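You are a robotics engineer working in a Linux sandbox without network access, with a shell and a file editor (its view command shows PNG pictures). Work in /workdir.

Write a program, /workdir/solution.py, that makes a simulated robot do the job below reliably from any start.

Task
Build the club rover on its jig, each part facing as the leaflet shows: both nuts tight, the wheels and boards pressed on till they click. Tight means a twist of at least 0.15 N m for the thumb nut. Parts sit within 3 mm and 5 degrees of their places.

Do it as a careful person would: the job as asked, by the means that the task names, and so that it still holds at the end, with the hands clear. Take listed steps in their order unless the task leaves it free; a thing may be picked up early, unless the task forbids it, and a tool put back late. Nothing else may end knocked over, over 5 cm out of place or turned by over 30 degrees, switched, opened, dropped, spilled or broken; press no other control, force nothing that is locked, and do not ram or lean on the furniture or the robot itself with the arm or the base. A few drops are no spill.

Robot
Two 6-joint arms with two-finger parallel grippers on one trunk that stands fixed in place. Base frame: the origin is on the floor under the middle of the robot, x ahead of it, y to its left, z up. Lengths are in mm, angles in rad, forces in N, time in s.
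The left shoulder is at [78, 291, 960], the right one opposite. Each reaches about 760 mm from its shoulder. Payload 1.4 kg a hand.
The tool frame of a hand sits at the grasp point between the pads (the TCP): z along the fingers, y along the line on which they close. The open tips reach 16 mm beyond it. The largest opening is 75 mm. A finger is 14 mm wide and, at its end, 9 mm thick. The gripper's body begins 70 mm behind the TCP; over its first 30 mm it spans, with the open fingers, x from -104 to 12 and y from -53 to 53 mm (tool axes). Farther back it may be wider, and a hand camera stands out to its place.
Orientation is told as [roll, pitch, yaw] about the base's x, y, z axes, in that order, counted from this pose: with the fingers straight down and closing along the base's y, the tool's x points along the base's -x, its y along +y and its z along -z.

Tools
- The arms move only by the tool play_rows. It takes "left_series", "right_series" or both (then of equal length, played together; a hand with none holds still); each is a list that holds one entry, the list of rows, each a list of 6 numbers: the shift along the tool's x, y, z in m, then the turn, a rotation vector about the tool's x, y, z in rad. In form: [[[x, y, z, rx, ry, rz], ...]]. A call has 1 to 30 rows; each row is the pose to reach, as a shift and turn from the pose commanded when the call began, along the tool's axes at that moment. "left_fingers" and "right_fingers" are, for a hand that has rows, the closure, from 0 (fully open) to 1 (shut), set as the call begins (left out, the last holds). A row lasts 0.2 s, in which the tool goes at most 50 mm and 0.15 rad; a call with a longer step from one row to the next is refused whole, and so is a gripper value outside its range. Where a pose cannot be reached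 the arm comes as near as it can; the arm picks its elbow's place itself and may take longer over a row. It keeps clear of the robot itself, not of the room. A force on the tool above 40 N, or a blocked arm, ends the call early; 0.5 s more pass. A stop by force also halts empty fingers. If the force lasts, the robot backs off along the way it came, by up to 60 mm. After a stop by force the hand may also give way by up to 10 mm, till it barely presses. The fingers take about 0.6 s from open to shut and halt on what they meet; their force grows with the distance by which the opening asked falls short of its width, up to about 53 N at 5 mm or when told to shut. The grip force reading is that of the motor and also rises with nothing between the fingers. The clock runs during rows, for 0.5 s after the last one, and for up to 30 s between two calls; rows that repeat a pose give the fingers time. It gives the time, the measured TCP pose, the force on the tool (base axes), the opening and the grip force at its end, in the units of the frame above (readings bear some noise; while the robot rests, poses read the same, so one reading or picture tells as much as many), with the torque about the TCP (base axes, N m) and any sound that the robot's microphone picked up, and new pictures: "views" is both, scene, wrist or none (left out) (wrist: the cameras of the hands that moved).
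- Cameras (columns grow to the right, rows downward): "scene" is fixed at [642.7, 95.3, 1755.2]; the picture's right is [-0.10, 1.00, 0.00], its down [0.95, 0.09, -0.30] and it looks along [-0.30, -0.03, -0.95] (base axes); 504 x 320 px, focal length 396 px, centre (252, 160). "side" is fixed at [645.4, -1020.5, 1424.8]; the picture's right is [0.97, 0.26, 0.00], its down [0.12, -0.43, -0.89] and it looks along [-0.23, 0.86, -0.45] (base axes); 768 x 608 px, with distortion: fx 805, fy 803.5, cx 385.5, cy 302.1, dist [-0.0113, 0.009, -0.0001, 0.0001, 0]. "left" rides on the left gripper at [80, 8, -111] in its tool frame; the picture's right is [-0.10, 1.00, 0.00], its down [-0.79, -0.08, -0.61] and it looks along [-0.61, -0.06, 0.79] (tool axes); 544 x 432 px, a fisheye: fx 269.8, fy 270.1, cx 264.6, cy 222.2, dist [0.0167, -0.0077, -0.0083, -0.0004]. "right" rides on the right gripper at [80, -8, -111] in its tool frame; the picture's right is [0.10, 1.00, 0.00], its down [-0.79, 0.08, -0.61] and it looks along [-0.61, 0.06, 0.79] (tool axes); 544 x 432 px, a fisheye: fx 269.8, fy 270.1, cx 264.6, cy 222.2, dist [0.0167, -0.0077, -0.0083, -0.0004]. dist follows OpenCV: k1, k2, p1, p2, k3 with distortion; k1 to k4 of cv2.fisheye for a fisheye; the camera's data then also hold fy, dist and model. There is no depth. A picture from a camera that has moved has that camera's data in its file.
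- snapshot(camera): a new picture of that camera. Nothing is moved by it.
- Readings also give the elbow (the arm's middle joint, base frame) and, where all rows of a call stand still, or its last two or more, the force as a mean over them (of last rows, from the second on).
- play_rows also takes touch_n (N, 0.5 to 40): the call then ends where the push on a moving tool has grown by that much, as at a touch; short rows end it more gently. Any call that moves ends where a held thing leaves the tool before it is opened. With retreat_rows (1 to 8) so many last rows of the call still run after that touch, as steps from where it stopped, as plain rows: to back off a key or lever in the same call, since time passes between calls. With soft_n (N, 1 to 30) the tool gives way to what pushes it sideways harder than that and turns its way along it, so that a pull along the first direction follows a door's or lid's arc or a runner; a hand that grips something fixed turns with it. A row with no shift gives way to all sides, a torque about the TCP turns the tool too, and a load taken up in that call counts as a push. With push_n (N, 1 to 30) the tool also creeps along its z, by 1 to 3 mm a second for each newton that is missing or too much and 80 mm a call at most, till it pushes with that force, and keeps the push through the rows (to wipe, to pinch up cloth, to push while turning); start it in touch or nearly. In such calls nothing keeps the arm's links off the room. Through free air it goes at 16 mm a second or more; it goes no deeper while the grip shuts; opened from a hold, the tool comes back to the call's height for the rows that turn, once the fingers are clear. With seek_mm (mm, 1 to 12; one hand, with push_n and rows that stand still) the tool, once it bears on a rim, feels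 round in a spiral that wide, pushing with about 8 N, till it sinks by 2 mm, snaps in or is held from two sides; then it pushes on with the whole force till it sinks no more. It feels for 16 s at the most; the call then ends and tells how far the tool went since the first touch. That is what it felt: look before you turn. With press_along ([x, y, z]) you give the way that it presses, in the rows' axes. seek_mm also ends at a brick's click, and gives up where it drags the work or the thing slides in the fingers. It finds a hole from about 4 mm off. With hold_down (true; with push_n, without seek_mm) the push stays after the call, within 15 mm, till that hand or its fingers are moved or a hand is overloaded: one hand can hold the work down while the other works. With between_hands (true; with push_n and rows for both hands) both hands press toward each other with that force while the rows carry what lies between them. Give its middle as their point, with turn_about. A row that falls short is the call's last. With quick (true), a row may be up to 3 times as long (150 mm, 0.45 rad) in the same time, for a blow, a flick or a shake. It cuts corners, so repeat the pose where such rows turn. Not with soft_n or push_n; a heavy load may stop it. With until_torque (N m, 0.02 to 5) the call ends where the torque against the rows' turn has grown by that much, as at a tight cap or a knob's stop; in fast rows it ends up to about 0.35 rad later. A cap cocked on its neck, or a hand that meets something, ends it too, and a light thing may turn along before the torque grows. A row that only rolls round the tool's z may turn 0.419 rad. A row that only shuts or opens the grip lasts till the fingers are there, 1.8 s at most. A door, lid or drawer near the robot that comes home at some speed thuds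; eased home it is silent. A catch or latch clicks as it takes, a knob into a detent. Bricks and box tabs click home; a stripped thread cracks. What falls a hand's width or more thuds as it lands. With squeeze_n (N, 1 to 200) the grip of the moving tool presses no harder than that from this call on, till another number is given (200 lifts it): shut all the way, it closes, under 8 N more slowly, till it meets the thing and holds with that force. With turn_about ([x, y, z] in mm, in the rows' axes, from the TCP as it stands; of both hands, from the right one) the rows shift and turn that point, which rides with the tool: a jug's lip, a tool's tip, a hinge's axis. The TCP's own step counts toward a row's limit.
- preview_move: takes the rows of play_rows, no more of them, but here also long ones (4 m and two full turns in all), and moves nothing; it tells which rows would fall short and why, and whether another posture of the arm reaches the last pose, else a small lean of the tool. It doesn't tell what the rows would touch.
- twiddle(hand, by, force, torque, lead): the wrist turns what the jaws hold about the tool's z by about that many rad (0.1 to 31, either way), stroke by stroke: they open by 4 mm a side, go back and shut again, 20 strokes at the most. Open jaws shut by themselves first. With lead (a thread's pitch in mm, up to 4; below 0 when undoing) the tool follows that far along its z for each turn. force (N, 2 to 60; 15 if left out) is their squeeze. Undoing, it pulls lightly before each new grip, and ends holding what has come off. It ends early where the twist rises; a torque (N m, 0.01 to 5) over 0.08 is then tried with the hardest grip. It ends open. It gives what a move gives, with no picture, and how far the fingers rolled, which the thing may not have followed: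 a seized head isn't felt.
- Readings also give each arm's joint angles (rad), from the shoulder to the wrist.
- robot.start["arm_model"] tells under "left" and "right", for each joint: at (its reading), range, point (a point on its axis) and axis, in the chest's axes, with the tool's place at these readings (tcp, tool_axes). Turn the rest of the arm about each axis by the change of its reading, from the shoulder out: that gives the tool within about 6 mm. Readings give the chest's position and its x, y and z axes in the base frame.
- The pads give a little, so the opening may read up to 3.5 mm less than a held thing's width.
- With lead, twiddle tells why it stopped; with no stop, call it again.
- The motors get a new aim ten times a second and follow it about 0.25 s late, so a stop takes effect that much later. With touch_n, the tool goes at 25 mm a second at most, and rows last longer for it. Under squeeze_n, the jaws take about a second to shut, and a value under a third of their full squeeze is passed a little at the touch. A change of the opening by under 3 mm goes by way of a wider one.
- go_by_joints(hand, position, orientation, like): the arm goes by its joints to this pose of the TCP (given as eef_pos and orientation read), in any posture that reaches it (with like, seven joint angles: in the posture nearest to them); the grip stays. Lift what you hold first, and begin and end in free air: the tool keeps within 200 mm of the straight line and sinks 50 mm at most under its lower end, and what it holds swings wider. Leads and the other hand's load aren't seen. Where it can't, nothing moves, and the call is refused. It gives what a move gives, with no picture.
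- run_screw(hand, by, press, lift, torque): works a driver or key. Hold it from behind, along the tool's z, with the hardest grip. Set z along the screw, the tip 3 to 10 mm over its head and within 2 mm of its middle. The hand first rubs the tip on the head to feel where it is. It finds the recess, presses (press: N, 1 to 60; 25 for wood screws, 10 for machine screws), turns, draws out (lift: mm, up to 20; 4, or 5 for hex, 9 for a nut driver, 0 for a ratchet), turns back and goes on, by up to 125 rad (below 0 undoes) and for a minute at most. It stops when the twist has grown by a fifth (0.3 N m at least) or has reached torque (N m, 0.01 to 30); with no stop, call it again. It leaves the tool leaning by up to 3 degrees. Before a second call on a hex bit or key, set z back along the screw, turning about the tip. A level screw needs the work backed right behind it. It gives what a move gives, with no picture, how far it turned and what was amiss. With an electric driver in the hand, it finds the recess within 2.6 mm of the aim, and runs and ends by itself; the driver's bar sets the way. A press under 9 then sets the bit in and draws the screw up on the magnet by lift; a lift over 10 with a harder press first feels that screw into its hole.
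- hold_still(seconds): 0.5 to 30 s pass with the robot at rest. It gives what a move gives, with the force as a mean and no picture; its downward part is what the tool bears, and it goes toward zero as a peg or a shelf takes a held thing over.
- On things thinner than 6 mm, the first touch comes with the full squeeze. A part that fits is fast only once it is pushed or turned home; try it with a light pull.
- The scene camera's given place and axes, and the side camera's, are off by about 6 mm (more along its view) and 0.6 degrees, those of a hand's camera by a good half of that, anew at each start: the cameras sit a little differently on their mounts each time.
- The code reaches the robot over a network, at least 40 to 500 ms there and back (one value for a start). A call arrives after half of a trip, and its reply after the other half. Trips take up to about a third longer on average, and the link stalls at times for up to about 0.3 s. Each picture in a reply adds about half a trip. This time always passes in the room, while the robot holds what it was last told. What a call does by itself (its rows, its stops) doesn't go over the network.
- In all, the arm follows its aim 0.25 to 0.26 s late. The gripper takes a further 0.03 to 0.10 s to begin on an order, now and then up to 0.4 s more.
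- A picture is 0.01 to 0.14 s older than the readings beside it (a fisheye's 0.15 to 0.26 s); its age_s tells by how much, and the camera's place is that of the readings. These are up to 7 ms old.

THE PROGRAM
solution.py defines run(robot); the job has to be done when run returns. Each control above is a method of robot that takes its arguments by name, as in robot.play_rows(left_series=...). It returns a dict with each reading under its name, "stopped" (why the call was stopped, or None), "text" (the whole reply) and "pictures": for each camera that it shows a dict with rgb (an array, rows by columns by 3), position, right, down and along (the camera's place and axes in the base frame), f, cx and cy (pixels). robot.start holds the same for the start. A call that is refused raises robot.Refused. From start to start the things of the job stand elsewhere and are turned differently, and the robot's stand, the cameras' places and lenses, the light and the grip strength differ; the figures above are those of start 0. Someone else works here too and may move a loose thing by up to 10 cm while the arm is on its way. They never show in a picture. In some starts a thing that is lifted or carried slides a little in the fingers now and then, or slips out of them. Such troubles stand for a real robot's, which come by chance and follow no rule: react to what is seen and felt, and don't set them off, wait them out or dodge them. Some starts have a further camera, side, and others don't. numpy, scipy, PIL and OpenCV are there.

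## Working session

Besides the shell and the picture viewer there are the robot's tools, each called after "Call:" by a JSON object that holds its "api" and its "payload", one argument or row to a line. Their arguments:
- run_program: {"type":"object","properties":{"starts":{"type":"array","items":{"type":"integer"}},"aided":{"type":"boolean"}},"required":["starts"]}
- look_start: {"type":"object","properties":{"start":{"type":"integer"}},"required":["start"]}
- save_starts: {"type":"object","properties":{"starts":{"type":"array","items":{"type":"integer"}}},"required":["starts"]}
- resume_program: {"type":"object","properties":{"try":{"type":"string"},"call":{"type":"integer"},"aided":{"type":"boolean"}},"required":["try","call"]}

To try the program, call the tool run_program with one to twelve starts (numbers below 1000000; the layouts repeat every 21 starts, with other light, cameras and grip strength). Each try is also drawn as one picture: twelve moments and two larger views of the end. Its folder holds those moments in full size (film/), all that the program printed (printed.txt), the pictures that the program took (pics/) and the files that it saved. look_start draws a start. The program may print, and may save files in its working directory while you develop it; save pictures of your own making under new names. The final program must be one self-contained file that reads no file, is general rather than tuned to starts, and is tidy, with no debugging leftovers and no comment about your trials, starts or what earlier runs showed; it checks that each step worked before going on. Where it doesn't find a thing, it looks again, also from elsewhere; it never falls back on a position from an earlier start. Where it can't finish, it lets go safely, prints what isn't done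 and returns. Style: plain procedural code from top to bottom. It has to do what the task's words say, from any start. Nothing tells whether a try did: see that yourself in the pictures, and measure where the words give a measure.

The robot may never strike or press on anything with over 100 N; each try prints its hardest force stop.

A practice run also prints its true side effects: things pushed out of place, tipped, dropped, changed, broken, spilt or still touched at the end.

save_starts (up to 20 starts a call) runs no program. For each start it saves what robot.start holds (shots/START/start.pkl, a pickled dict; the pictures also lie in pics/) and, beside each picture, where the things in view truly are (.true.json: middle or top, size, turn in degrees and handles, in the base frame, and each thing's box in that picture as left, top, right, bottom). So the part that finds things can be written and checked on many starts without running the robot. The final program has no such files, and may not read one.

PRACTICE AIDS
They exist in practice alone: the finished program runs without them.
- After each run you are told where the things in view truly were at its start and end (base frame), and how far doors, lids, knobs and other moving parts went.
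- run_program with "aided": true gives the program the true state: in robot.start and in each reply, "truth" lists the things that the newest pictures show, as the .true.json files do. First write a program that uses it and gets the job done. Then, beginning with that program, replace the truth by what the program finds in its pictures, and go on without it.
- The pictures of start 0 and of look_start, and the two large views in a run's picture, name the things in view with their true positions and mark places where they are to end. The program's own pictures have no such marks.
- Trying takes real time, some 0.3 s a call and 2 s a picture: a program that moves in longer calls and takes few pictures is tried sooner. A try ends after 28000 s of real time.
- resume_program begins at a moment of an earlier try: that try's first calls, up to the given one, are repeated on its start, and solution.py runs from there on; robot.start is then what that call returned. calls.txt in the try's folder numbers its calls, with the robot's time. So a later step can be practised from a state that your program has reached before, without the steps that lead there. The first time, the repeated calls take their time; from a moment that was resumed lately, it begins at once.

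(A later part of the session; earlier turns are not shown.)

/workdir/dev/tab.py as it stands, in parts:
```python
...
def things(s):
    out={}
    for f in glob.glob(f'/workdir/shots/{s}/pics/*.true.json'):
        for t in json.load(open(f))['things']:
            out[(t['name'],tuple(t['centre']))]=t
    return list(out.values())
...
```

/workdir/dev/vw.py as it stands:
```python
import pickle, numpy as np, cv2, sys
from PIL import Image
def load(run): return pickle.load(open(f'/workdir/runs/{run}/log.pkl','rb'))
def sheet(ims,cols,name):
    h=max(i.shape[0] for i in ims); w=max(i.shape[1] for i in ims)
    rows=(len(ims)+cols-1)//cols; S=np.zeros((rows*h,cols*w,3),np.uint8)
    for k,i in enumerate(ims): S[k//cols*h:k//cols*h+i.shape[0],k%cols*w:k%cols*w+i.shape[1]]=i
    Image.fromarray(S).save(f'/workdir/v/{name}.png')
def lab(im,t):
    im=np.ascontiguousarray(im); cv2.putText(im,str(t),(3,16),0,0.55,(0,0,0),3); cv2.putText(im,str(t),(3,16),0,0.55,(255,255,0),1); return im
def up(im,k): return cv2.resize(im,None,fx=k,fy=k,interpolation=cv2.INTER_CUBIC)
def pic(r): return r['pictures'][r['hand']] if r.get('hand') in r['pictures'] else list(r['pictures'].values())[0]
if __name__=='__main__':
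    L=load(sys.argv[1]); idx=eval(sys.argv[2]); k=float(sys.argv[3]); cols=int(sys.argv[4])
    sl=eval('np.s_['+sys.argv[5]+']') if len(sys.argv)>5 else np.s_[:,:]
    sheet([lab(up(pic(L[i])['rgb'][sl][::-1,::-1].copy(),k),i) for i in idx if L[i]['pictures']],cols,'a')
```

```bash
cd /workdir/dev/src; cat e_calib.py d_track.py; cat ../ex.py
```

```text
# ---------------------------------------------------------------- where the hands truly are
#
# The readings miss the true pose by degrees. For each arm a Kalman filter learns the errors from the poses at which
# its camera sees the bench: stand (6), joint zeros (6), sag (3), camera mount (6) and a local remainder (6).

STAND, ZEROS, SAG, MOUNT, LOCAL = slice(0, 6), slice(6, 12), slice(12, 15), slice(15, 21), slice(21, 27)
LOCAL_DOUBT = np.array([0.8] * 3 + [0.0025] * 3)
FIRST_DOUBT = np.r_[12, 12, 4, 0.01, 0.015, 0.02, [0.035] * 6, [0.015] * 3, [2.5] * 3, [0.006] * 3, LOCAL_DOUBT]
SIGHT_DOUBT = np.array([0.15] * 3 + [0.0006] * 3)


def stand_pose(job, arm, errors):
    foot = shift(ARM_FOOT[arm.hand])
    return inverse(job.jig) @ foot @ from_step(errors[STAND]) @ inverse(foot)


def joint_errors(q, errors):
    upper, fore = np.sin(q[..., 1]), np.sin(q[..., 1] + q[..., 2] - 0.24)
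    hand = np.sin(q[..., 1:4].sum(-1))
    sag = np.zeros(q.shape)
    sag[..., 1:4] = np.stack([0.6 * upper + 0.4 * fore, fore + 0.5 * hand, hand], -1) * errors[SAG]
    return errors[ZEROS] + sag


def true_tool(job, arm, q, errors=None):
    """Where the tool is when the joints read q."""
    errors = arm.errors if errors is None else errors
    return stand_pose(job, arm, errors) @ tool_pose(arm.hand, q + joint_errors(q, errors)) @ from_step(errors[LOCAL])


def solve(job, arm, tools):
    """The joint readings at which the tool truly is at these poses, and the room left to the limits."""
    wanted = inverse(stand_pose(job, arm, arm.errors)) @ tools @ inverse(from_step(arm.errors[LOCAL]))
    true_q, room = joint_angles(arm.hand, wanted)
    q = true_q - joint_errors(true_q - joint_errors(true_q, arm.errors), arm.errors)
    return q, np.minimum(room, joint_angles(arm.hand, tool_pose(arm.hand, q))[1] - (q[..., 2] < 0.3))


def mount_pose(arm, errors=None):
    return arm.mount @ from_step((arm.errors if errors is None else errors)[MOUNT])


def expected_camera(job, arm):
    """The camera's pose by the filter, and how each error would move it."""
    def camera(errors):
        return true_tool(job, arm, arm.q, errors) @ mount_pose(arm, errors)
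    sizes = FIRST_DOUBT / 100
    pose = camera(arm.errors)
    return pose, (to_step(inverse(pose) @ np.array([camera(arm.errors + step) for step in np.diag(sizes)])) / sizes[:, None]).T


def learn(arm, slopes, surprise, noise):
    gain = arm.doubt @ slopes.T @ np.linalg.inv(slopes @ arm.doubt @ slopes.T + noise)
    arm.errors = arm.errors + gain @ surprise
    arm.doubt = arm.doubt - gain @ slopes @ arm.doubt


def forget_locally(arm):
    """The local remainder fades as the arm moves on."""
    keep = np.ones(len(FIRST_DOUBT))
    keep[LOCAL] = 0.9 * np.exp(-norm(arm.q - arm.q_seen) / 0.4)
    arm.errors, arm.q_seen = arm.errors * keep, arm.q
    arm.doubt = arm.doubt * np.outer(keep, keep) + np.diag((1.00002 - keep ** 2) * FIRST_DOUBT ** 2)


def painted_points(view, scene, pitch):
    """Points of the first model of a scene as a grid of pixels sees them, with their paints and pixels."""
    pixels = pixel_grid(view, pitch)
    ways = rays(view, pixels)
    depth, paint, thing, _ = cast(scene + view.near, view.pose, ways)
    seen = thing == 0
    return carry(view.pose, ways[seen] * depth[seen, None]), paint[seen], pixels[seen]


def colour_match(view, points, paint, poses):
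    """How well painted points match the picture at each pose of a stack."""
    pixels = project(view, carry(inverse(view.pose) @ poses, points))
    return np.where(in_picture(view, pixels), likeness(tone(sample(view.image, pixels)), paint), 0.4).mean(-1)


def balance_colours(view, scene):
    """Evens out the camera's exposure and cast by the green mat, or by whatever else is known."""
    _, paint, pixels = painted_points(view, scene, 9)
    seen = view.rgb[pixels[:, 1], pixels[:, 0]] + 1.0
    ratio = COLOURS[paint] / seen
    on_mat = (paint == PAINT_INDEX["mat"]) & (seen[:, 1] > 1.1 * seen[:, 0]) & (seen[:, 1] > seen[:, 2])
    if on_mat.sum() > 30:
        set_gain(view, np.median(ratio[on_mat], 0))
    elif len(ratio) > 30:
        set_gain(view, view.gain * np.median(ratio[:, 1]) / view.gain[1])


def find_jig(picture):
    """The jig's pose in the base frame from the fixed camera overhead, and how well it matches."""
    view = new_view(picture, camera_pose(picture))
    set_gain(view, 125 / view.rgb.mean((0, 1)) ** 0.5 / view.rgb.mean() ** 0.5)
    floor = np.mgrid[-420:421:28, -200:201:20].reshape(2, -1).T
    floor = np.r_[floor, np.mgrid[-50:51:12, -80:81:14].reshape(2, -1).T, np.mgrid[225:300:14, -70:91:20].reshape(2, -1).T]
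    ways = np.c_[floor, np.full(len(floor), -5000)]
    depth, paint, _, _ = cast([(SETTING, EYE)], shift(0, 0, MAT + 5000), unit(ways))
    points = unit(ways) * depth[:, None] + (0, 0, MAT + 5000)
    best, spans = np.array([480.0, 30, -np.pi / 2]), np.array([160, 260, 1.3])
    for counts in ((9, 14, 19), (7, 7, 7), (7, 7, 7)):
        tried = best + np.stack(np.meshgrid(*[np.linspace(-1, 1, n) for n in counts]), -1).reshape(-1, 3) * spans
        poses = turn(2, tried[:, 2])
        poses[:, :2, 3] = tried[:, :2]
        chosen = colour_match(view, points, paint, poses).argmax()
        best, spans, jig = tried[chosen], 2.4 * spans / np.array(counts), poses[chosen]
        balance_colours(view, [(SETTING, jig)])
    found = fit_edges(SETTING, jig, [view], [], (15, 15, 0.01, 1e-5, 1e-5, 0.05), (6, 3, 2))
    return found.pose, found.score


def aim_roughly(view, setting, doubt):
    """Turns a view's camera to where the bench's colours match best."""
    for span in (3 * doubt, 0.8 * doubt):
        points, paint, _ = painted_points(view, [(setting, EYE)], 14)
        if len(points) < 30:
            return
        turns = np.tile(EYE, (7 ** 3, 1, 1))
        turns[:, :3, :3] = Rotation.from_rotvec(np.mgrid[-1:1:7j, -1:1:7j, -1:1:7j].reshape(3, -1).T * span).as_matrix()
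        match = colour_match(view, points, paint, view.pose @ inverse(turns) @ inverse(view.pose))
        place_view(view, view.pose @ turns[match.argmax()])
        balance_colours(view, [(setting, EYE)])


def place_view(view, pose):
    """Moves a view's camera, and with it the gripper in front of it."""
    view.near = [(shape, pose @ inverse(view.pose) @ at) for shape, at in view.near]
    view.pose = pose


def known_parts(job, but=None):
    return [(part.kind.shape, part.pose) for part in job.parts if part.pose is not None and part is not but]


def hand_view(job, arm, picture):
    """Places a hand camera's picture by the bench in it, and lets the arm's filter learn from that."""
    forget_locally(arm)
    expected, slopes = expected_camera(job, arm)
    doubt = slopes @ arm.doubt @ slopes.T
    view = new_view(picture, expected)
    tool = expected @ inverse(mount_pose(arm))
    view.hand, view.near = arm.hand, [(PALM, tool), (model(finger_solids(arm.gap), 20), tool)]
    set_gain(view, arm.gain)
    others = known_parts(job)
    balance_colours(view, [(job.setting, EYE)] + others)
    angle = np.sqrt(np.diag(doubt)[3:].max() + np.diag(doubt)[:3].max() / 250 ** 2)
    if angle > 0.015:
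        aim_roughly(view, job.setting, min(angle, 0.05))
    reaches = (10, 5, 2) if angle > 0.008 else (5, 2)
    found = fit_edges(job.setting, EYE, [view], others, 4 * doubt, reaches, expected, view.pose @ inverse(expected))
    view.score = found.score
    view.sure = found.score > 0.25 and found.score * found.count > 40
    if view.sure:
        seen = found.information - np.linalg.inv(4 * doubt) + np.diag([1e-4] * 3 + [1.0] * 3)
        step = to_step(inverse(expected) @ inverse(found.pose) @ view.pose)
        learn(arm, slopes, np.linalg.solve(seen, found.information @ step), 12 * np.linalg.inv(seen) + np.diag(SIGHT_DOUBT ** 2))
        arm.gain = view.gain
    place_view(view, true_tool(job, arm, arm.q) @ mount_pose(arm))
    return view


def calibrate_mount(arm, views):
    """Learns how the camera sits on the gripper from the open fingers in its pictures."""
    seen = [Record(**{**vars(view), "pose": mount_pose(arm), "near": [(PALM, EYE)]}) for view in views]
    found = fit_edges(model(finger_solids(arm.gap), 1.5), EYE, seen, [], np.diag(FIRST_DOUBT[MOUNT] ** 2), (12, 6, 3, 2), seen[0].pose)
    if found.score > 0.3:
        step = to_step(inverse(seen[0].pose) @ inverse(found.pose) @ seen[0].pose)
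        noise = np.linalg.inv(found.information) * len(views) + np.diag(SIGHT_DOUBT ** 2)
        learn(arm, np.eye(len(FIRST_DOUBT))[MOUNT], step, noise)
    return found.score > 0.3


def new_arm(reply, hand):
    read = read_pose(reply, hand)
    q = joint_angles(hand, read)[0]
    return Record(hand=hand, aim=read, lost=True, q=q, q_seen=q, gap=reply[hand + "_finger_gap"], held=None, grip=None, width=0,
                  lead=np.zeros(6), errors=np.zeros(len(FIRST_DOUBT)), doubt=np.diag(FIRST_DOUBT ** 2), gain=np.ones(3),
                  mount=inverse(read) @ camera_pose(reply["pictures"][hand]))


# ---------------------------------------------------------------- fitting a model's edges to pictures

def outline(view, shape, pose, others):
    """The visible edge points with different paints on their sides: indices, pixels, normals and those paints."""
    local = inverse(view.pose) @ pose
    points = carry(local, shape.points)
    pixels, depth = project(view, points), norm(points)
    along = project(view, points + 0.2 * shape.along @ local[:3, :3].T) - pixels
    index = np.flatnonzero(in_picture(view, pixels) & (points[:, 2] > 10) & (norm(along) * depth > 0.05 * view.focal[0]))
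    pixels, normals = pixels[index], unit(along[index, ::-1] * (-1, 1))
    met = cast([(shape, pose)] + others, view.pose, rays(view, np.r_[pixels - 0.4 * normals, pixels + 0.4 * normals]))
    reach, paint, thing, piece = [values.reshape(2, -1) for values in met]
    seen = ((thing == 0) & (piece == shape.owner[index])).any(0) & (paint[0] != paint[1])
    seen &= reach.min(0) > depth[index] * (1 - 3 / view.focal[0])
    return index[seen], pixels[seen], normals[seen], paint[:, seen]


def edge_candidates(view, shape, pose, others, reach):
    """For each outline point, the three best edges of the picture within `reach` pixels across it."""
    index, pixels, normals, paint = outline(view, shape, pose, others + view.near)
    if not len(index):
        return index, pixels, normals, np.zeros((0, 3)), np.zeros((0, 3))
    steps = np.arange(-reach - 2, reach + 2.01, 0.5)
    across, along = pixels[:, None] + steps[:, None] * normals[:, None], normals[:, None, ::-1] * (1, -1)
    colour = sum(sample(view.image, across + side * along) for side in (-1, 0, 1)) / 3
    slope, tones = norm(colour[:, 2:] - colour[:, :-2])[:, 2:-2], tone(colour)
    first, second = paint[:, :, None]
    change = tones[:, 6:] - tones[:, :-6]
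    agrees = np.where((first < 0) | (second < 0), 0.7, (unit(change) * unit(TONES[second] - TONES[first])).sum(-1))
    power = np.clip(agrees, 0, 1) * np.minimum(norm(change) / 1.5, 1)
    power *= np.sqrt(likeness(tones[:, :-6], first) * likeness(tones[:, 6:], second))
    before, here, after = slope[:, :-2], slope[:, 1:-1], slope[:, 2:]
    power = power[:, 1:-1] * ((here > before) & (here >= after) & (here > 2.5))
    offset = steps[4:-4] + 0.25 * (before - after) / np.minimum(before + after - 2 * here, -1e-6)
    best = np.argsort(-power, 1)[:, :3]
    return index, pixels, normals, np.take_along_axis(offset, best, 1), np.take_along_axis(power, best, 1)


def pull_of_edges(at, offsets, power, sigma):
    """How far each outline point should move, and how sure that is."""
    weight = power * np.exp(-0.5 * np.minimum(((offsets - at[:, None]) / sigma) ** 2, 50))
    total = weight.sum(1)
    return (weight * (offsets - at[:, None])).sum(1) / (total + 1e-9), total / (total + 0.15)


def fit_edges(shape, pose, views, others, spread, reaches, pivot=EYE, prior=None):
    """Refines a pose. `spread` is the doubt about the prior, as a step of the frame `pivot` of the model.

    Gives the pose, the share of the outline that was found, its number of points and the pose's information.
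    """
    prior = pose if prior is None else prior
    belief = np.linalg.inv(spread if np.ndim(spread) == 2 else np.diag(np.square(spread, dtype=float)))
    sizes = np.array([0.1, 0.1, 0.1, 0.001, 0.001, 0.001])
    nudges = np.array([EYE] + [pivot @ from_step(step) @ inverse(pivot) for step in np.diag(sizes)])
    for reach in reaches:
        found = [edge_candidates(view, shape, pose, others, reach) for view in views]
        for sigma in np.geomspace(max(0.6 * reach, 0.8), max(0.12 * reach, 0.6), 6):
            information, pull = belief.copy(), -belief @ to_step(inverse(prior @ pivot) @ pose @ pivot)
            sure = count = 0
            for view, (index, pixels, normals, offsets, power) in zip(views, found):
                moved = project(view, carry(inverse(view.pose) @ pose @ nudges, shape.points[index]))
                at = ((moved - pixels) * normals).sum(-1)
                slopes = (at[1:] - at[0]) / sizes[:, None]
                wanted, weight = pull_of_edges(at[0], offsets, power, sigma)
                sure, count = sure + weight.sum(), count + len(weight)
                weighted = slopes * weight / (1.5 * sigma) ** 2
                information += weighted @ slopes.T
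                pull += weighted @ wanted
            pose = pose @ pivot @ from_step(np.linalg.solve(information, pull)) @ inverse(pivot)
    return Record(pose=from_step(to_step(pose)), score=sure / max(count, 1), count=count, information=information)
# experiment helpers: truth-aided starts and logging
from dv import *
import lib, time
class Spy:
    def __init__(s,r): s.r=r; s.start=r.start; s.Refused=r.Refused; s.last=r.start; s.n=0; s.loud=True
    def __getattr__(s,name):
        def f(**k):
            rep=getattr(s.r,name)(**k); s.n+=1
            if name!='snapshot':
                s.last=rep
                extra=[l for l in rep['text'].split('\n') if l and not l.startswith(('left_','right_','chest','time','stops so far','left joints','right joints','truth'))]
                if extra and s.loud: print(' >>',s.n,[e[:150] for e in extra],end=' ')
            return rep
        return f
VIEWS=[]
_hv=lib.hand_view
def hv(job,arm,p):
    v=_hv(job,arm,p); v.tool=actual(job,arm); v.gap=arm.gap; v.q=arm.q; v.call=job.robot.n; v.ogap=job.arms[OTHER[arm.hand]].gap; v.chassis=job.chassis; v.parts=[(p.name,p.pose) for p in job.parts]; VIEWS.append(v); return v
lib.hand_view=hv
def slim(v):
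    return Record(**{**vars(v),'image':None,'rgb':cv2.imencode('.jpg',v.rgb,[cv2.IMWRITE_JPEG_QUALITY,97,cv2.IMWRITE_JPEG_SAMPLING_FACTOR,cv2.IMWRITE_JPEG_SAMPLING_FACTOR_444])[1],'near':[],'nearp':[T for _,T in v.near],'ogap':getattr(v,'ogap',75)})
def fat(v):
    if v.rgb.ndim<3:
        v.rgb=cv2.imdecode(v.rgb,1); P=v.nearp
        v.near=list(zip([PALM,model(finger_solids(v.gap),20),PALM,model(finger_solids(v.ogap),20),ROBOT_PLATE],P))
    set_gain(v,v.gain); return v
def save():
    pickle.dump([slim(v) for v in VIEWS],open('views.pkl','wb'))
def loadviews(run):
    return [fat(v) for v in pickle.load(open(f'/workdir/runs/{run}/views.pkl','rb'))]
NAMES={'battery holder':'battery holder','motor':'gear motor','clamp':'motor clamp','thumb nut':'thumb nut','wheel':'drive wheel','controller':'controller board','line sensor':'line sensor','sonar':'sonar module'}
def rel(T,H):
    d=to_step(inverse(shift(H[:3,3]))@T@inverse(pose_of(H[:3,:3],(0,0,0)))); return np.r_[d[:3],np.degrees(d[3:])].round(1)
def wrench(job,arm):
    r=job.robot.last; R=job.jig[:3,:3].T; return np.r_[R@np.array(r.get(arm.hand+'_mean force',r[arm.hand+'_wrist_force'])),R@np.array(r[arm.hand+'_wrist_torque'])]
def ckpt(job,name):
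    d=dict(jig=job.jig,chassis=job.chassis,setting=job.setting,n=job.robot.n,parts=[{k:[slim(x) for x in v] if k=='views' else v for k,v in vars(p).items() if k in('pose','done','tries','fast','spot','views','plain','origin')} for p in job.parts],
      arms={h:{**vars(a),'held':None if a.held is None else [p is a.held for p in job.parts].index(True)} for h,a in job.arms.items()})
    pickle.dump(d,open(f'ck_{name}.pkl','wb')); print('CKPT',name,job.robot.n,'t',job.robot.last['time_s'])
def restore(robot,run,name):
    d=pickle.load(open(f'/workdir/runs/{run}/ck_{name}.pkl','rb')); job=Record(robot=Spy(robot) if robot else None,heard=[],jig=d['jig'],chassis=d.get('chassis',EYE),setting=d.get('setting',SETTING),parts=new_parts(),arms={})
    if robot: job.robot.n=d['n']
    for p,e in zip(job.parts,d['parts']): vars(p).update(e); p.views=[fat(v) for v in p.views]
    for h,a in d['arms'].items():
        job.arms[h]=Record(**{'lead':np.zeros(6),**a})
        if a['held'] is not None: job.arms[h].held=job.parts[a['held']]
    return job
def layout(robot):
    T=robot.start['truth']; T=T['things'] if isinstance(T,dict) else T
    c=np.array([t['centre'] for t in T if t['name']=='battery holder'][0])
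    return int(np.argmin([norm(c-[t['centre'] for t in things(s) if t['name']=='battery holder'][0]) for s in range(21)]))
def show(T):
    z=T[:3,2]; return f"c{'XYZ'[abs(T[:3,1]).argmax()]} t{np.degrees(np.arccos(-z[2])):.0f}@{np.degrees(np.arctan2(z[1],z[0])):.0f}"
lib.rel,lib.show,lib.wrench=rel,show,wrench
def trial(robot,which,first=None):
    import traceback
    job=first or start_job(Spy(robot))
    try:
        if first is None: look_round(job); ckpt(job,'0')
        for k in which:
            try: build_in(job,job.parts[k])
            except Trouble as e: print('GAVE UP',e); recover(job)
            ckpt(job,str(k+1))
    except Exception: traceback.print_exc(file=sys.stdout)
    save(); print('DONE',[(p.name[:8],p.done) for k,p in enumerate(job.parts) if k in which],'t',job.robot.last['time_s'])
    return job
TRACE=[]
_play=lib.play
def play_(job,arm,path,gap=None,**o):
    import inspect
    try: return _play(job,arm,path,gap,**o)
    finally:
        TRACE.append(Record(n=job.robot.n,t=job.robot.last['time_s'],hand=arm.hand,who='<'.join(f.function for f in inspect.stack(0)[1:4]),actual=actual(job,arm),cmd=commanded(job,arm),
            free=true_tool(job,arm,aimed(arm)-arm.lead),gap=arm.gap,w=wrench(job,arm),rows=len(path),q=arm.q,aim=aimed(arm)))
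lib.play=play=play_
_save=save
def save():
    _save(); pickle.dump(TRACE,open('trace.pkl','wb'))
```

```bash
cd /workdir/runs; for r in 036_start12 036_start20; do echo == $r; grep -n -A60 "## sonar" $r/printed.txt | cut -c1-420 | tail -48; done
```

```text
== 036_start12
72- grip 0.48 167 [-0.2 -0.1 -0.1 -0.   0.2  0.2]
73-  hover [ 0.6  0.4 10.7  0.1  0.1 -0.1]  [-0.2  1.1  5.1]  [ 1.5 -0.5  5.2]  [0.5 0.6 5.1]  [0.  1.1 5.1]  [ 2.1 -0.9  5.5]  [-0.   1.3  5. ]  [ 1.3 -0.2  5.8]  [ 4.6 -0.5  5.1]  [1.4 1.5 5. ]  [ 0.5 -0.3  5.4]  [ 3.  -2.7  5.1]  [2.5 1.7 5. ]  [-1.1  1.   5.2]  False
74- grip 0.5 166 [-0.2  0.  -0.  -0.3 -0.8  0.2]
75-  hover [ 0.   0.1 10.   0.1 -0.2  0.1]  [-0.7 -0.   4.1]  [ 0.6 -0.7  4.2]  [ 0.5 -0.4  4.4]  [-1.5  1.5  4.5]  [ 1.1 -1.1  3.8]  [-0.2  0.9  3.8]  [0.2 0.  4.3]  [ 2.1 -0.8  3.9]  [-0.6  1.6  3.9]  [-0.   0.   4.1]  [ 1.6 -1.3  4.1]  [-0.1  1.9  3.6]  [-1.8  0.4  4.7]  False
76-the sonar does not go in; trying again
77- closely sonar [-19. -66. 821.] [ 0.1  -0.67  0.  ]
78- closely sonar [ -16. -127.  757.] [0.64 1.72 1.93]
79:## sonar left 15.8 cY t21@-23 cX t46@67 8.5 t 1003.9
80- refit 0.64 [0.63 1.34] [ 0.  -0.1  0.1 -0.  -0.   0. ] close [-0.1 -0.1 -3.1] gap 14.1 15.8
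81-## over to 13.4 cY t54@-158 cY t0@-134
82- grip 0.53 250 [ 0.2  0.   0.7  0.2 -1.9  0.2]
83- offered 0.6 97 [-0.7  0.   1.   1.8  0.9  0.2]
84- offered 0.59 109 [-0.7  0.1  0.2 -0.2 -0.7 -0.4]
85- close [ 0.1 -0.8  0.8] gap 11.5 13.4
86- grip 0.56 116 [ 0.4  0.8 -0.1 -0.  -1.   0. ]
87- grip 0.6 113 [-0.3 -0.   0.5  0.2  0.4 -0.2]
88- watch 370 0.1 [ 0.6  0.6 -0.5] grip 0.53 257 [ 0.5 -2.5 -3.   0.3  0.9 -0.4]
89-  hover [-0.9  0.4  8.2  0.1  0.1  0.1]  [ 0.1 -0.9  5.9]  [ 0.2 -0.4  6. ]  [ 0.6 -0.2  5.9]  [-0.9 -0.5  5.6]  [ 0.8 -0.3  6. ]  [0.1 1.5 5.2]  [-2.2 -0.3  5.3]  [0.7 1.3 5. ]  [-1.1  0.9  4.8]  [-2.4 -0.3  5.2]  [1.2 0.6 5.3]  [1.7 2.  4.9]  [-2.  -0.2  4.9]  False
90- grip 0.46 322 [ 1.   2.1 -0.  -0.3  0.5  0.7]
91-  hover [ 0.6 -0.5  7.7 -0.  -0.2 -0. ]  [ 0.3 -0.7  5.4]  [ 0.8 -0.6  5.2]  [1.8 0.2 5.6]  [-0.6 -1.5  5.4]  [ 1.5 -0.2  5.4]  [ 0.7 -0.1  5.2]  [-1.  -1.   5.3]  [ 1.8 -0.   5.4]  [1.3 0.2 4.9]  [-1.6 -1.3  5.6]  [1.9 0.2 5.8]  [1.5 0.5 4.9]  [-1.5 -0.7  5.8]  False
92- grip 0.45 319 [-0.1  0.1  0.1  0.3  0.  -0.1]
93-  hover [-0.  -0.3  9.4 -0.1  0.   0.3]  [-0.5 -0.1  4.9]  [0.8 0.5 5.1]  [0.7 0.3 5. ]  [-1.5 -1.3  4.7]  [0.4 0.1 5.1]  [0.8 0.3 4.7]  [-1.7 -0.7  5. ]  [1.  0.4 4.9]  [0.2 0.9 5.3]  [-2.  -0.9  5. ]  [1.  0.1 4.9]  [1.3 1.2 4.5]  [-2.  -0.4  4.7]  False
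94- grip 0.44 321 [-0.2 -0.1  0.2  0.6 -1.5  0. ]
95-  hover [ 0.2 -0.   9.6  0.2  0.3 -0.1]  [-0.3 -0.9  4. ]  [0.6 0.4 4.4]  [ 0.7 -0.1  4.7]  [-0.9 -0.8  4.2]  [ 0.6 -0.6  4.7]  [0.9 0.5 3.8]  [-1.4 -1.3  4.4]  [1.5 0.4 4.3]  [0.4 0.  3.9]  [-1.9 -1.   4.4]  [ 1.5 -0.3  4.4]  [1.4 0.6 3.8]  [-1.7 -0.6  4. ]  False
96- grip 0.43 288 [ 0.3 -0.1 -0.7  0.1  1.6 -0.3]
97-  hover [ 0.9 -0.8  7.4 -0.5 -0.  -0.1]  [-0.  -0.9  5.5]  [ 0.3 -0.1  6.5]  [ 0.7 -0.1  5.9]  [-2.7  1.3  7.8]  [-1.  -0.4  5.9]  [0.4 0.3 6.1]  [-2.5 -1.   5.9]  [ 0.9 -0.   5.4]  [-0.8  0.9  6.5]  [-3.  -1.3  5.6]  [ 0.5 -0.3  5.7]  [1.7 5.3 7.1]  [-3.8  0.4  6.5]  False
98-the sonar does not go in; trying again
99- closely sonar [ -2. -61. 851.] [0.59 0.01 0.58]
100- closely sonar [  -2. -137.  757.] [0.64 1.5  1.33]
101:## sonar left 15.8 cY t45@-6 cZ t59@64 8.0 t 1297.2
102- refit 0.65 [0.61 0.5 ] [-0. -0.  0. -0.  0.  0.] close [0.  0.2 0.3] gap 14.4 15.8
103-## over to 13.4 cY t59@-162 cY t20@-179
104- grip 0.5 150 [-0.1 -0.   0.3  0.1 -0.3 -0.8]
105- offered 0.61 85 [-0.1  0.9  1.1  1.2  0.3 -1.1]
106- offered 0.56 84 [ 0.6  0.3  0.7  1.2 -0.3 -1. ]
107- close [-0.  -0.6  0.9] gap 11.9 13.4
108- grip 0.57 67 [-1.5  0.1  0.5  0.7 -1.3  0.7]
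109- grip 0.63 60 [ 0.1  0.2  0.  -0.   0.4 -0.3]
110- watch 310 0.0 [ 0.9 -0.  -0.5] grip 0.53 192 [ 1.5 -0.7 -0.  -0.2  2.7 -0.8]
111-  hover [-0.4 -0.1  9.6 -0.   0.2  0.1]  [0.5 0.1 4.7]  [-0.6 -0.1  4.2]  [1.6 0.9 4.4]  [-0.5 -0.2  4.2]  [1.8 0.9 3.8]  [-0.6 -0.3  3.8]  [-0.8 -0.2  4.2]  [2.1 0.7 3.7]  [-0.7  0.5  3.5]  [-1.   0.2  3.9]  [1.8 0.6 4.1]  [0.7 1.4 3.6]  [-2.5  0.7  2.9]  True
112-  push 2 [-0.5  1.3  2.2 -0.4 -0.  -0.3] [-0.6  4.3  5.7] []
113-  push 3.5 [-1.   0.4  1.6 -0.3 -0.1 -0.1] [1.3 0.5 4.6] []
114-  push 5.5 [-0.5 -0.6  0.5 -0.2 -0.3 -0.1] [ 1.6 -7.5  5.9] []
115-  push 8 [-0.1 -0.2 -0.7 -0.1 -0.3 -0.1] [-0.1 -1.1  8. ] []
116- >> 716 ['heard: snap']   push 11 [ 0.2 -0.4 -3.8 -0.1 -0.6 -0.1] [-0.2  5.8  9.9] ['snap']
117- END 0.5 [-1.3  0.4  3.4] chassis [-0.   0.4 -0.2] ['snap']
118-CKPT 11 722 t 1400.7
119-DONE [('controll', np.True_), ('sonar', np.True_)] t 1400.7
== 036_start20
19:## sonar right 21.0 cY t50@34 cX t59@148 6.5 t 168.5
20- refit 0.56 [0.52 0.36] [-0.3 -0.2  0.2  0.  -0.  -0.2] close [ 0.7 -0.1 -1.3] gap 19.4 21.0
21-## over to 13.4 cZ t73@-33 cY t60@0
22- grip 0.44 51 [-3.6 -0.1 -0.5 -0.1 -3.9  0.1]
23- offered 0.39 92 [ 1.1 -3.1 -2.5  0.1  1.  -0.8]
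24- offered 0.43 67 [-0.6  0.8  0.2 -0.5 -0.1 -0.6]
25- close [-0.3  0.1  0.7] gap 11.9 13.4
26- grip 0.39 60 [ 1.  -0.3  0.8 -0.2  0.1  0. ]
27- grip 0.48 55 [2.9 0.3 1.2 0.  3.1 0.2]
28- watch 180 0.0 [-0.3  0.  -0.9] grip 0.51 173 [-1.1 -1.1 -1.6  0.9 -0.2  1.3]
29-  hover [ 0.1 -0.7  9.7  0.1  0.1 -0.4]  [ 1.1 -1.2  4.8]  [0.5 0.6 5.2]  [ 1.9 -1.4  4.9]  [1.2 0.6 4.9]  [ 1.6 -1.6  4.8]  [0.7 1.1 5. ]  [ 1.1 -1.4  4.6]  [2.  0.6 3.9]  [0.3 1.9 4.7]  [-0.4 -1.2  5.7]  [ 2.4 -1.6  4.2]  [0.3 2.1 4.3]  [-0.7 -0.4  5.5]  False
30- grip 0.5 188 [ 1.4  0.5  0.8 -0.3  1.4  0.6]
31-  hover [ 0.3  0.1 10.   0.  -0.1  0.1]  [-0.1 -0.1  3.2]  True
32-  push 2 [ 0.5  0.6  2.9 -0.2 -0.6 -0. ] [3.7 1.2 0.8] []
33-  push 3.5 [ 0.6 -1.1  1.7 -0.2 -0.2 -0.1] [-2.9  0.3  5.4] []
34-  push 5.5 [ 0.3 -1.8  0.6 -0.3 -0.1 -0.1] [1.2 0.4 8.5] []
35-  push 8 [-1.  -1.8 -1.4 -0.3  0.2  0.2] [-0.2 -0.1  7.7] []
36- >> 140 ['stops so far: 1', 'stopped in row 3 (left hand): the arm was blocked; the commanded pose is now the measured one'] the left arm was stopped: stopped in row 3 (left hand): the arm was blocked; the commanded pose is now the measured one; trying again
37- >> 141 ['stops so far: 1']  >> 142 ['stops so far: 1']  >> 143 ['stops so far: 1']  >> 144 ['stops so far: 1']  >> 145 ['stops so far: 1']  >> 146 ['stops so far: 1']  >> 147 ['stops so far: 1']  >> 148 ['stops so far: 1']  >> 149 ['stops so far: 1']  >> 151 ['stops so far: 1']  >> 152 ['stops so far: 1']  closely sonar [  1. -65. 793.] [0.57 0.94 2.96]
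38:## sonar left 45.1 cX t2@-78 cX t0@-113 0.6 t 300.7
39- >> 154 ['stops so far: 1']  >> 155 ['stops so far: 1']  refit 0.51 [0.43 1.77] [ 0.2  0.  -0.7 -0.5 -0.1 -0.1] >> 157 ['stops so far: 1']  >> 158 ['stops so far: 1']  >> 159 ['stops so far: 1']  close [ 0.4 -0.4  0.1]  >> 160 ['stops so far: 1'] gap 43.8 45.1
40- >> 161 ['stops so far: 1']   push 2 [ 1.1 -0.3  1.3 -0.6 -0.  -0. ] [-0.5  0.3  3.5] []
41- >> 162 ['stops so far: 1']   push 3.5 [ 0.9 -1.3  1.  -0.6 -0.1 -0. ] [1.9 0.8 5.6] []
42- >> 163 ['stops so far: 1']   push 5.5 [ 0.8 -1.1  0.8 -0.7 -0.2  0.1] [9.6 1.9 6.1] []
43- >> 164 ['stops so far: 1']   push 8 [ 0.5 -2.3 -0.5 -0.9 -0.1  0.1] [-3.3 -1.   8.7] []
44- >> 165 ['heard: snap', 'stops so far: 1']   push 11 [ 0.4 -2.8 -3.5 -0.8  0.   0.1] [ 7.7  1.4 10.6] ['snap']
45- >> 166 ['stops so far: 1']  >> 167 ['stops so far: 1']  >> 168 ['stops so far: 1']  >> 169 ['stops so far: 1']  END 0.44 [-1.6  0.3  1.8] chassis [-0.2  0.3  0.2] ['snap']
46-CKPT 11 170 t 332.6
47-DONE [('controll', False), ('sonar', np.True_)] t 332.6
```

```bash
cd /workdir/dev; cat dv.py | head -60; python3 - <<'E'
from dv import *
for s in (0,12):
    for t in things(s):
        if 'sonar' in t['name'] or 'controller' in t['name'] or 'line' in t['name'] or 'chassis' in t['name']: print(t)
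E
cat tr.py; python3 tr.py 036_start20 134 142; ls /workdir/runs/036_start20 | head -20
```

```text
# dev helpers on top of lib
from lib import *
import pickle, sys
from vw import sheet, lab, up, load
from tab import things, frame
np.set_printoptions(precision=2,suppress=True,linewidth=170)
def board(s):
    o,a,R=frame(things(s%21)); a=np.round(a/(np.pi/4))*np.pi/4
    return shift(np.round(o))@turn(2,a)
def truth(s,name):
    B=board(s); out=[]
    for t in things(s):
        if t['name']==name: out.append((carry(inverse(B),np.array(t['centre'],float)),np.radians(t['yaw'])-np.arctan2(B[1,0],B[0,0]),t['tilt']))
    return sorted(out,key=lambda o:o[0][0])
def crop(v,p,r,k=400,scene=(),only=None,gain=1.15):
    P=carry(inverse(v.pose),np.asarray(p,float)); D=norm(P); d=P/D; x=unit(np.cross(d,v.pose[2,:3])); y=np.cross(d,x)
    g=np.linspace(-r,r,k); X,Y=np.meshgrid(g,g); u=project(v,P+X[...,None]*x+Y[...,None]*y).astype(np.float32)
    im=np.clip(cv2.remap(v.rgb,u,None,cv2.INTER_CUBIC)*v.gain*gain,0,255).astype(np.uint8); scene=list(scene)
    for j,(S,T) in enumerate(scene):
        if only is not None and j not in only: continue
        R=rays(v,outline(v,S,T,scene[:j]+scene[j+1:]+v.near)[1]); R=R[R@d>.2]; R=R*(D/(R@d))[:,None]
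        for a,b in zip(R@x,R@y): cv2.circle(im,(int((a+r)/(2*r)*(k-1)*8),int((b+r)/(2*r)*(k-1)*8)),7,(255,0,255),-1,cv2.LINE_AA,3)
    return im
def full(v,scene=(),k=1,only=None):
    im=np.clip(v.rgb*v.gain,0,255).astype(np.uint8); im=up(im,k); scene=list(scene)
    for j,(S,T) in enumerate(scene):
        if only is not None and j not in only: continue
        for u in outline(v,S,T,scene[:j]+scene[j+1:]+v.near)[1]: cv2.circle(im,tuple(np.round(((u+.5)*k-.5)*8).astype(int)),5,(255,0,255),-1,cv2.LINE_AA,3)
    return im[::-1,::-1].copy() if v.fisheye else im
def refine(build,par,free,obs,reaches=(4,3,2,2),spread=(3,3,3,.03,.03,.03),step=1.5,psig=2.):
    """obs: Record(view,T,g,others)"""
    par=dict(par); p0=np.array([par[k] for k in free]); h=np.array([.1,.1,.1,.001,.001,.001]); steps=[from_step(e) for e in np.diag(h)]
    groups=sorted({o.g for o in obs}); nf=len(free); B=lambda p:build(Record(**p))
    for reach in reaches:
        S=model(B(par),step); seen=[edge_candidates(o.view,S,o.T,o.others,reach) for o in obs]
        dS=[(model(B({**par,k:par[k]+.05}),step,S.counts).points-S.points)/.05 for k in free]; pts=S.points.copy()
        for sigma in np.geomspace(reach*0.6,0.5,5):
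            N=nf+6*len(groups); H=np.diag(np.r_[np.full(nf,1/psig**2),np.tile(1/np.array(spread)**2,len(groups))]); b=np.zeros(N); b[:nf]=(p0-[par[k] for k in free])/psig**2; rs=[];ws=[]
            for o,(i,u,n,pos,power) in zip(obs,seen):
                v=o.view; A=inverse(v.pose)@o.T; X=pts[i]; u0=project(v,carry(A,X)); g=groups.index(o.g)
                J=np.stack([((project(v,carry(A,X+d[i]*.05))-u0)*n).sum(1)/.05 for d in dS]+[((project(v,carry(A@e,X))-u0)*n).sum(1)/hh for e,hh in zip(steps,h)],1)
                r,w=pull_of_edges(((u0-u)*n).sum(1),pos,power,sigma); rs.append(r);ws.append(w); w=w/sigma**2; ix=np.r_[np.arange(nf),nf+6*g+np.arange(6)]
                H[np.ix_(ix,ix)]+=J.T@(J*w[:,None]); b[ix]+=J.T@(w*r)
            x=np.linalg.solve(H,b)
            for k,d,e in zip(free,dS,x): par[k]+=e; pts+=d*e
            for o in obs: g=groups.index(o.g); o.T=o.T@from_step(x[nf+6*g:nf+6*g+6])
    sd=np.sqrt(np.diag(np.linalg.inv(H))); rs,ws=np.concatenate(rs),np.concatenate(ws)
    print('rms',np.sqrt((ws*rs**2).sum()/ws.sum()).round(2),'inl',ws.mean().round(2),', '.join(f'{k}={par[k]:.1f}'+(f'(±{s:.1f})' if s>.25 else '') for k,s in zip(free,sd)))
    return par
def colours(obs,S):
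    acc={}; names=list(PAINTS)
    for o in obs:
        v=o.view; c=project(v,carry(inverse(v.pose)@o.T,S.corners)); lo,hi=np.maximum(c.min(0),0).astype(int),np.minimum(c.max(0),[543,431]).astype(int)
        if (hi<=lo+2).any(): continue
        U=np.stack(np.meshgrid(np.arange(lo[0],hi[0]),np.arange(lo[1],hi[1])),-1)
        _,paint,thing,_=cast([(S,o.T)]+o.others+v.near,v.pose,rays(v,U.reshape(-1,2))); paint=np.where((thing==0)&in_picture(v,U.reshape(-1,2)),paint,-1).reshape(U.shape[:2]).astype(np.float32)
        ok=(cv2.erode(paint,np.ones((3,3)))==cv2.dilate(paint,np.ones((3,3))))
        for p in np.unique(paint[ok]):
            if p>=0: acc.setdefault(names[int(p)],[]).append(v.image[lo[1]:hi[1],lo[0]:hi[0]][ok&(paint==p)])
    for k,a in acc.items():
{'name': 'controller board', 'centre': [506.0, -144.0, 756.0], 'size': [44.0, 52.0, 24.0], 'yaw': -137.0, 'tilt': 16, 'foot_top_z': [739.0, 774.0], 'box': [96, 236, 123, 267]}
{'name': 'line sensor', 'centre': [405.0, -59.0, 750.0], 'size': [76.0, 29.0, 25.0], 'yaw': 138.0, 'tilt': 49, 'foot_top_z': [729.0, 771.0], 'box': [110, 175, 143, 223]}
{'name': 'sonar module', 'centre': [641.0, -141.0, 758.0], 'size': [45.0, 16.0, 31.0], 'yaw': 148.0, 'tilt': 90, 'foot_top_z': [750.0, 765.0]}
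{'name': 'rover chassis', 'centre': [456.0, 145.0, 787.0], 'size': [120.0, 172.0, 57.0], 'yaw': -45.0, 'tilt': 0, 'foot_top_z': [758.0, 815.0], 'box': [196, 160, 319, 267]}
{'name': 'controller board', 'centre': [658.0, -332.0, 762.0], 'size': [44.0, 52.0, 24.0], 'yaw': 147.0, 'tilt': 4, 'foot_top_z': [748.0, 777.0], 'box': [17, 291, 34, 305]}
{'name': 'line sensor', 'centre': [377.0, -408.0, 762.0], 'size': [76.0, 29.0, 25.0], 'yaw': 125.0, 'tilt': 0, 'foot_top_z': [750.0, 775.0], 'box': [-38, 219, -27, 241]}
{'name': 'sonar module', 'centre': [403.0, -208.0, 758.0], 'size': [45.0, 16.0, 31.0], 'yaw': 75.0, 'tilt': 90, 'foot_top_z': [750.0, 766.0], 'box': [-7, 224, 7, 236]}
{'name': 'rover chassis', 'centre': [525.0, -70.0, 787.0], 'size': [120.0, 172.0, 57.0], 'yaw': -90.0, 'tilt': 0, 'foot_top_z': [758.0, 815.0], 'box': [19, 237, 91, 307]}
from ex import *
T=pickle.load(open(f'/workdir/runs/{sys.argv[1]}/trace.pkl','rb')); a,b=int(sys.argv[2]),int(sys.argv[3]); ref=None
for e in T:
    if a<=e.n<=b:
        if ref is None or ref.hand!=e.hand or apart(ref.actual,e.actual)[0]>90: ref=e; print('ref',e.hand,e.actual[:3,3].round(1),show(e.actual))
        print(e.n,f'{e.t:.0f}',e.who[:34].ljust(34),'at',rel(e.actual,ref.actual),'free',(e.free-e.actual)[:3,3].round(1),'cmd',(e.cmd-e.actual)[:3,3].round(1),'g',e.gap,'F',e.w[:3].round(0))
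ref left [-25.2 -64.3 817.7] cY t65@1
134 270 creep<hover<feel_in                at [0. 0. 0. 0. 0. 0.] free [-0.3 -0.1 -0.9] cmd [-0.2  0.2 -0.7] g 11.5 F [-5. -3.  3.]
135 272 press<feel_in<put_in               at [-0.5 -0.2 -6.8 -0.1 -0.2  0. ] free [ -8.6  -2.1 -12.7] cmd [ -8.6  -1.8 -12.9] g 11.5 F [1. 0. 4.]
136 273 press<push_home<put_in             at [ 0.1  0.6 -7.2 -0.2 -0.5 -0.1] free [-11.4  -3.4 -18.4] cmd [-11.5  -3.2 -18.6] g 11.5 F [4. 1. 1.]
137 274 press<push_home<put_in             at [ 0.3 -1.2 -8.3 -0.2 -0.2 -0.1] free [-19.8  -3.4 -28.7] cmd [-19.9  -3.2 -28.9] g 11.5 F [-3.  0.  5.]
138 276 press<push_home<put_in             at [-0.1 -1.9 -9.4 -0.3 -0.1 -0.2] free [-31.7  -7.  -42.1] cmd [-31.7  -6.7 -42.3] g 11.5 F [1. 0. 9.]
139 277 press<push_home<put_in             at [ -1.3  -1.9 -11.1  -0.3   0.3   0.1] free [-46.9 -11.5 -57.4] cmd [-46.9 -11.2 -57.6] g 11.5 F [-0. -0.  8.]
140 279 press<push_home<put_in             at [ 0.8 -1.3 -7.9  0.2 -0.4 -0.2] free [ 0.1 -0.3  0.2] cmd [0. 0. 0.] g 11.5 F [ 1.  0. -0.]
ref right [ 97.5 -89.4 846.2] cY t20@135
141 280 stay<recover<build_in              at [0. 0. 0. 0. 0. 0.] free [-0.4 -0.3 -0.8] cmd [ 0.  -0.  -2.1] g 33.4 F [ 0.  0. -0.]
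ref left [-24.9 -65.6 808.9] cY t65@1
142 282 relax<recover<build_in             at [0. 0. 0. 0. 0. 0.] free [0.1 0.1 0.4] cmd [-0.   0.4  0.2] g 11.5 F [0. 1. 0.]
calls.txt
ck_0.pkl
ck_11.pkl
ck_9.pkl
film
film.png
pics
printed.txt
solution.py
trace.pkl
views.pkl
```

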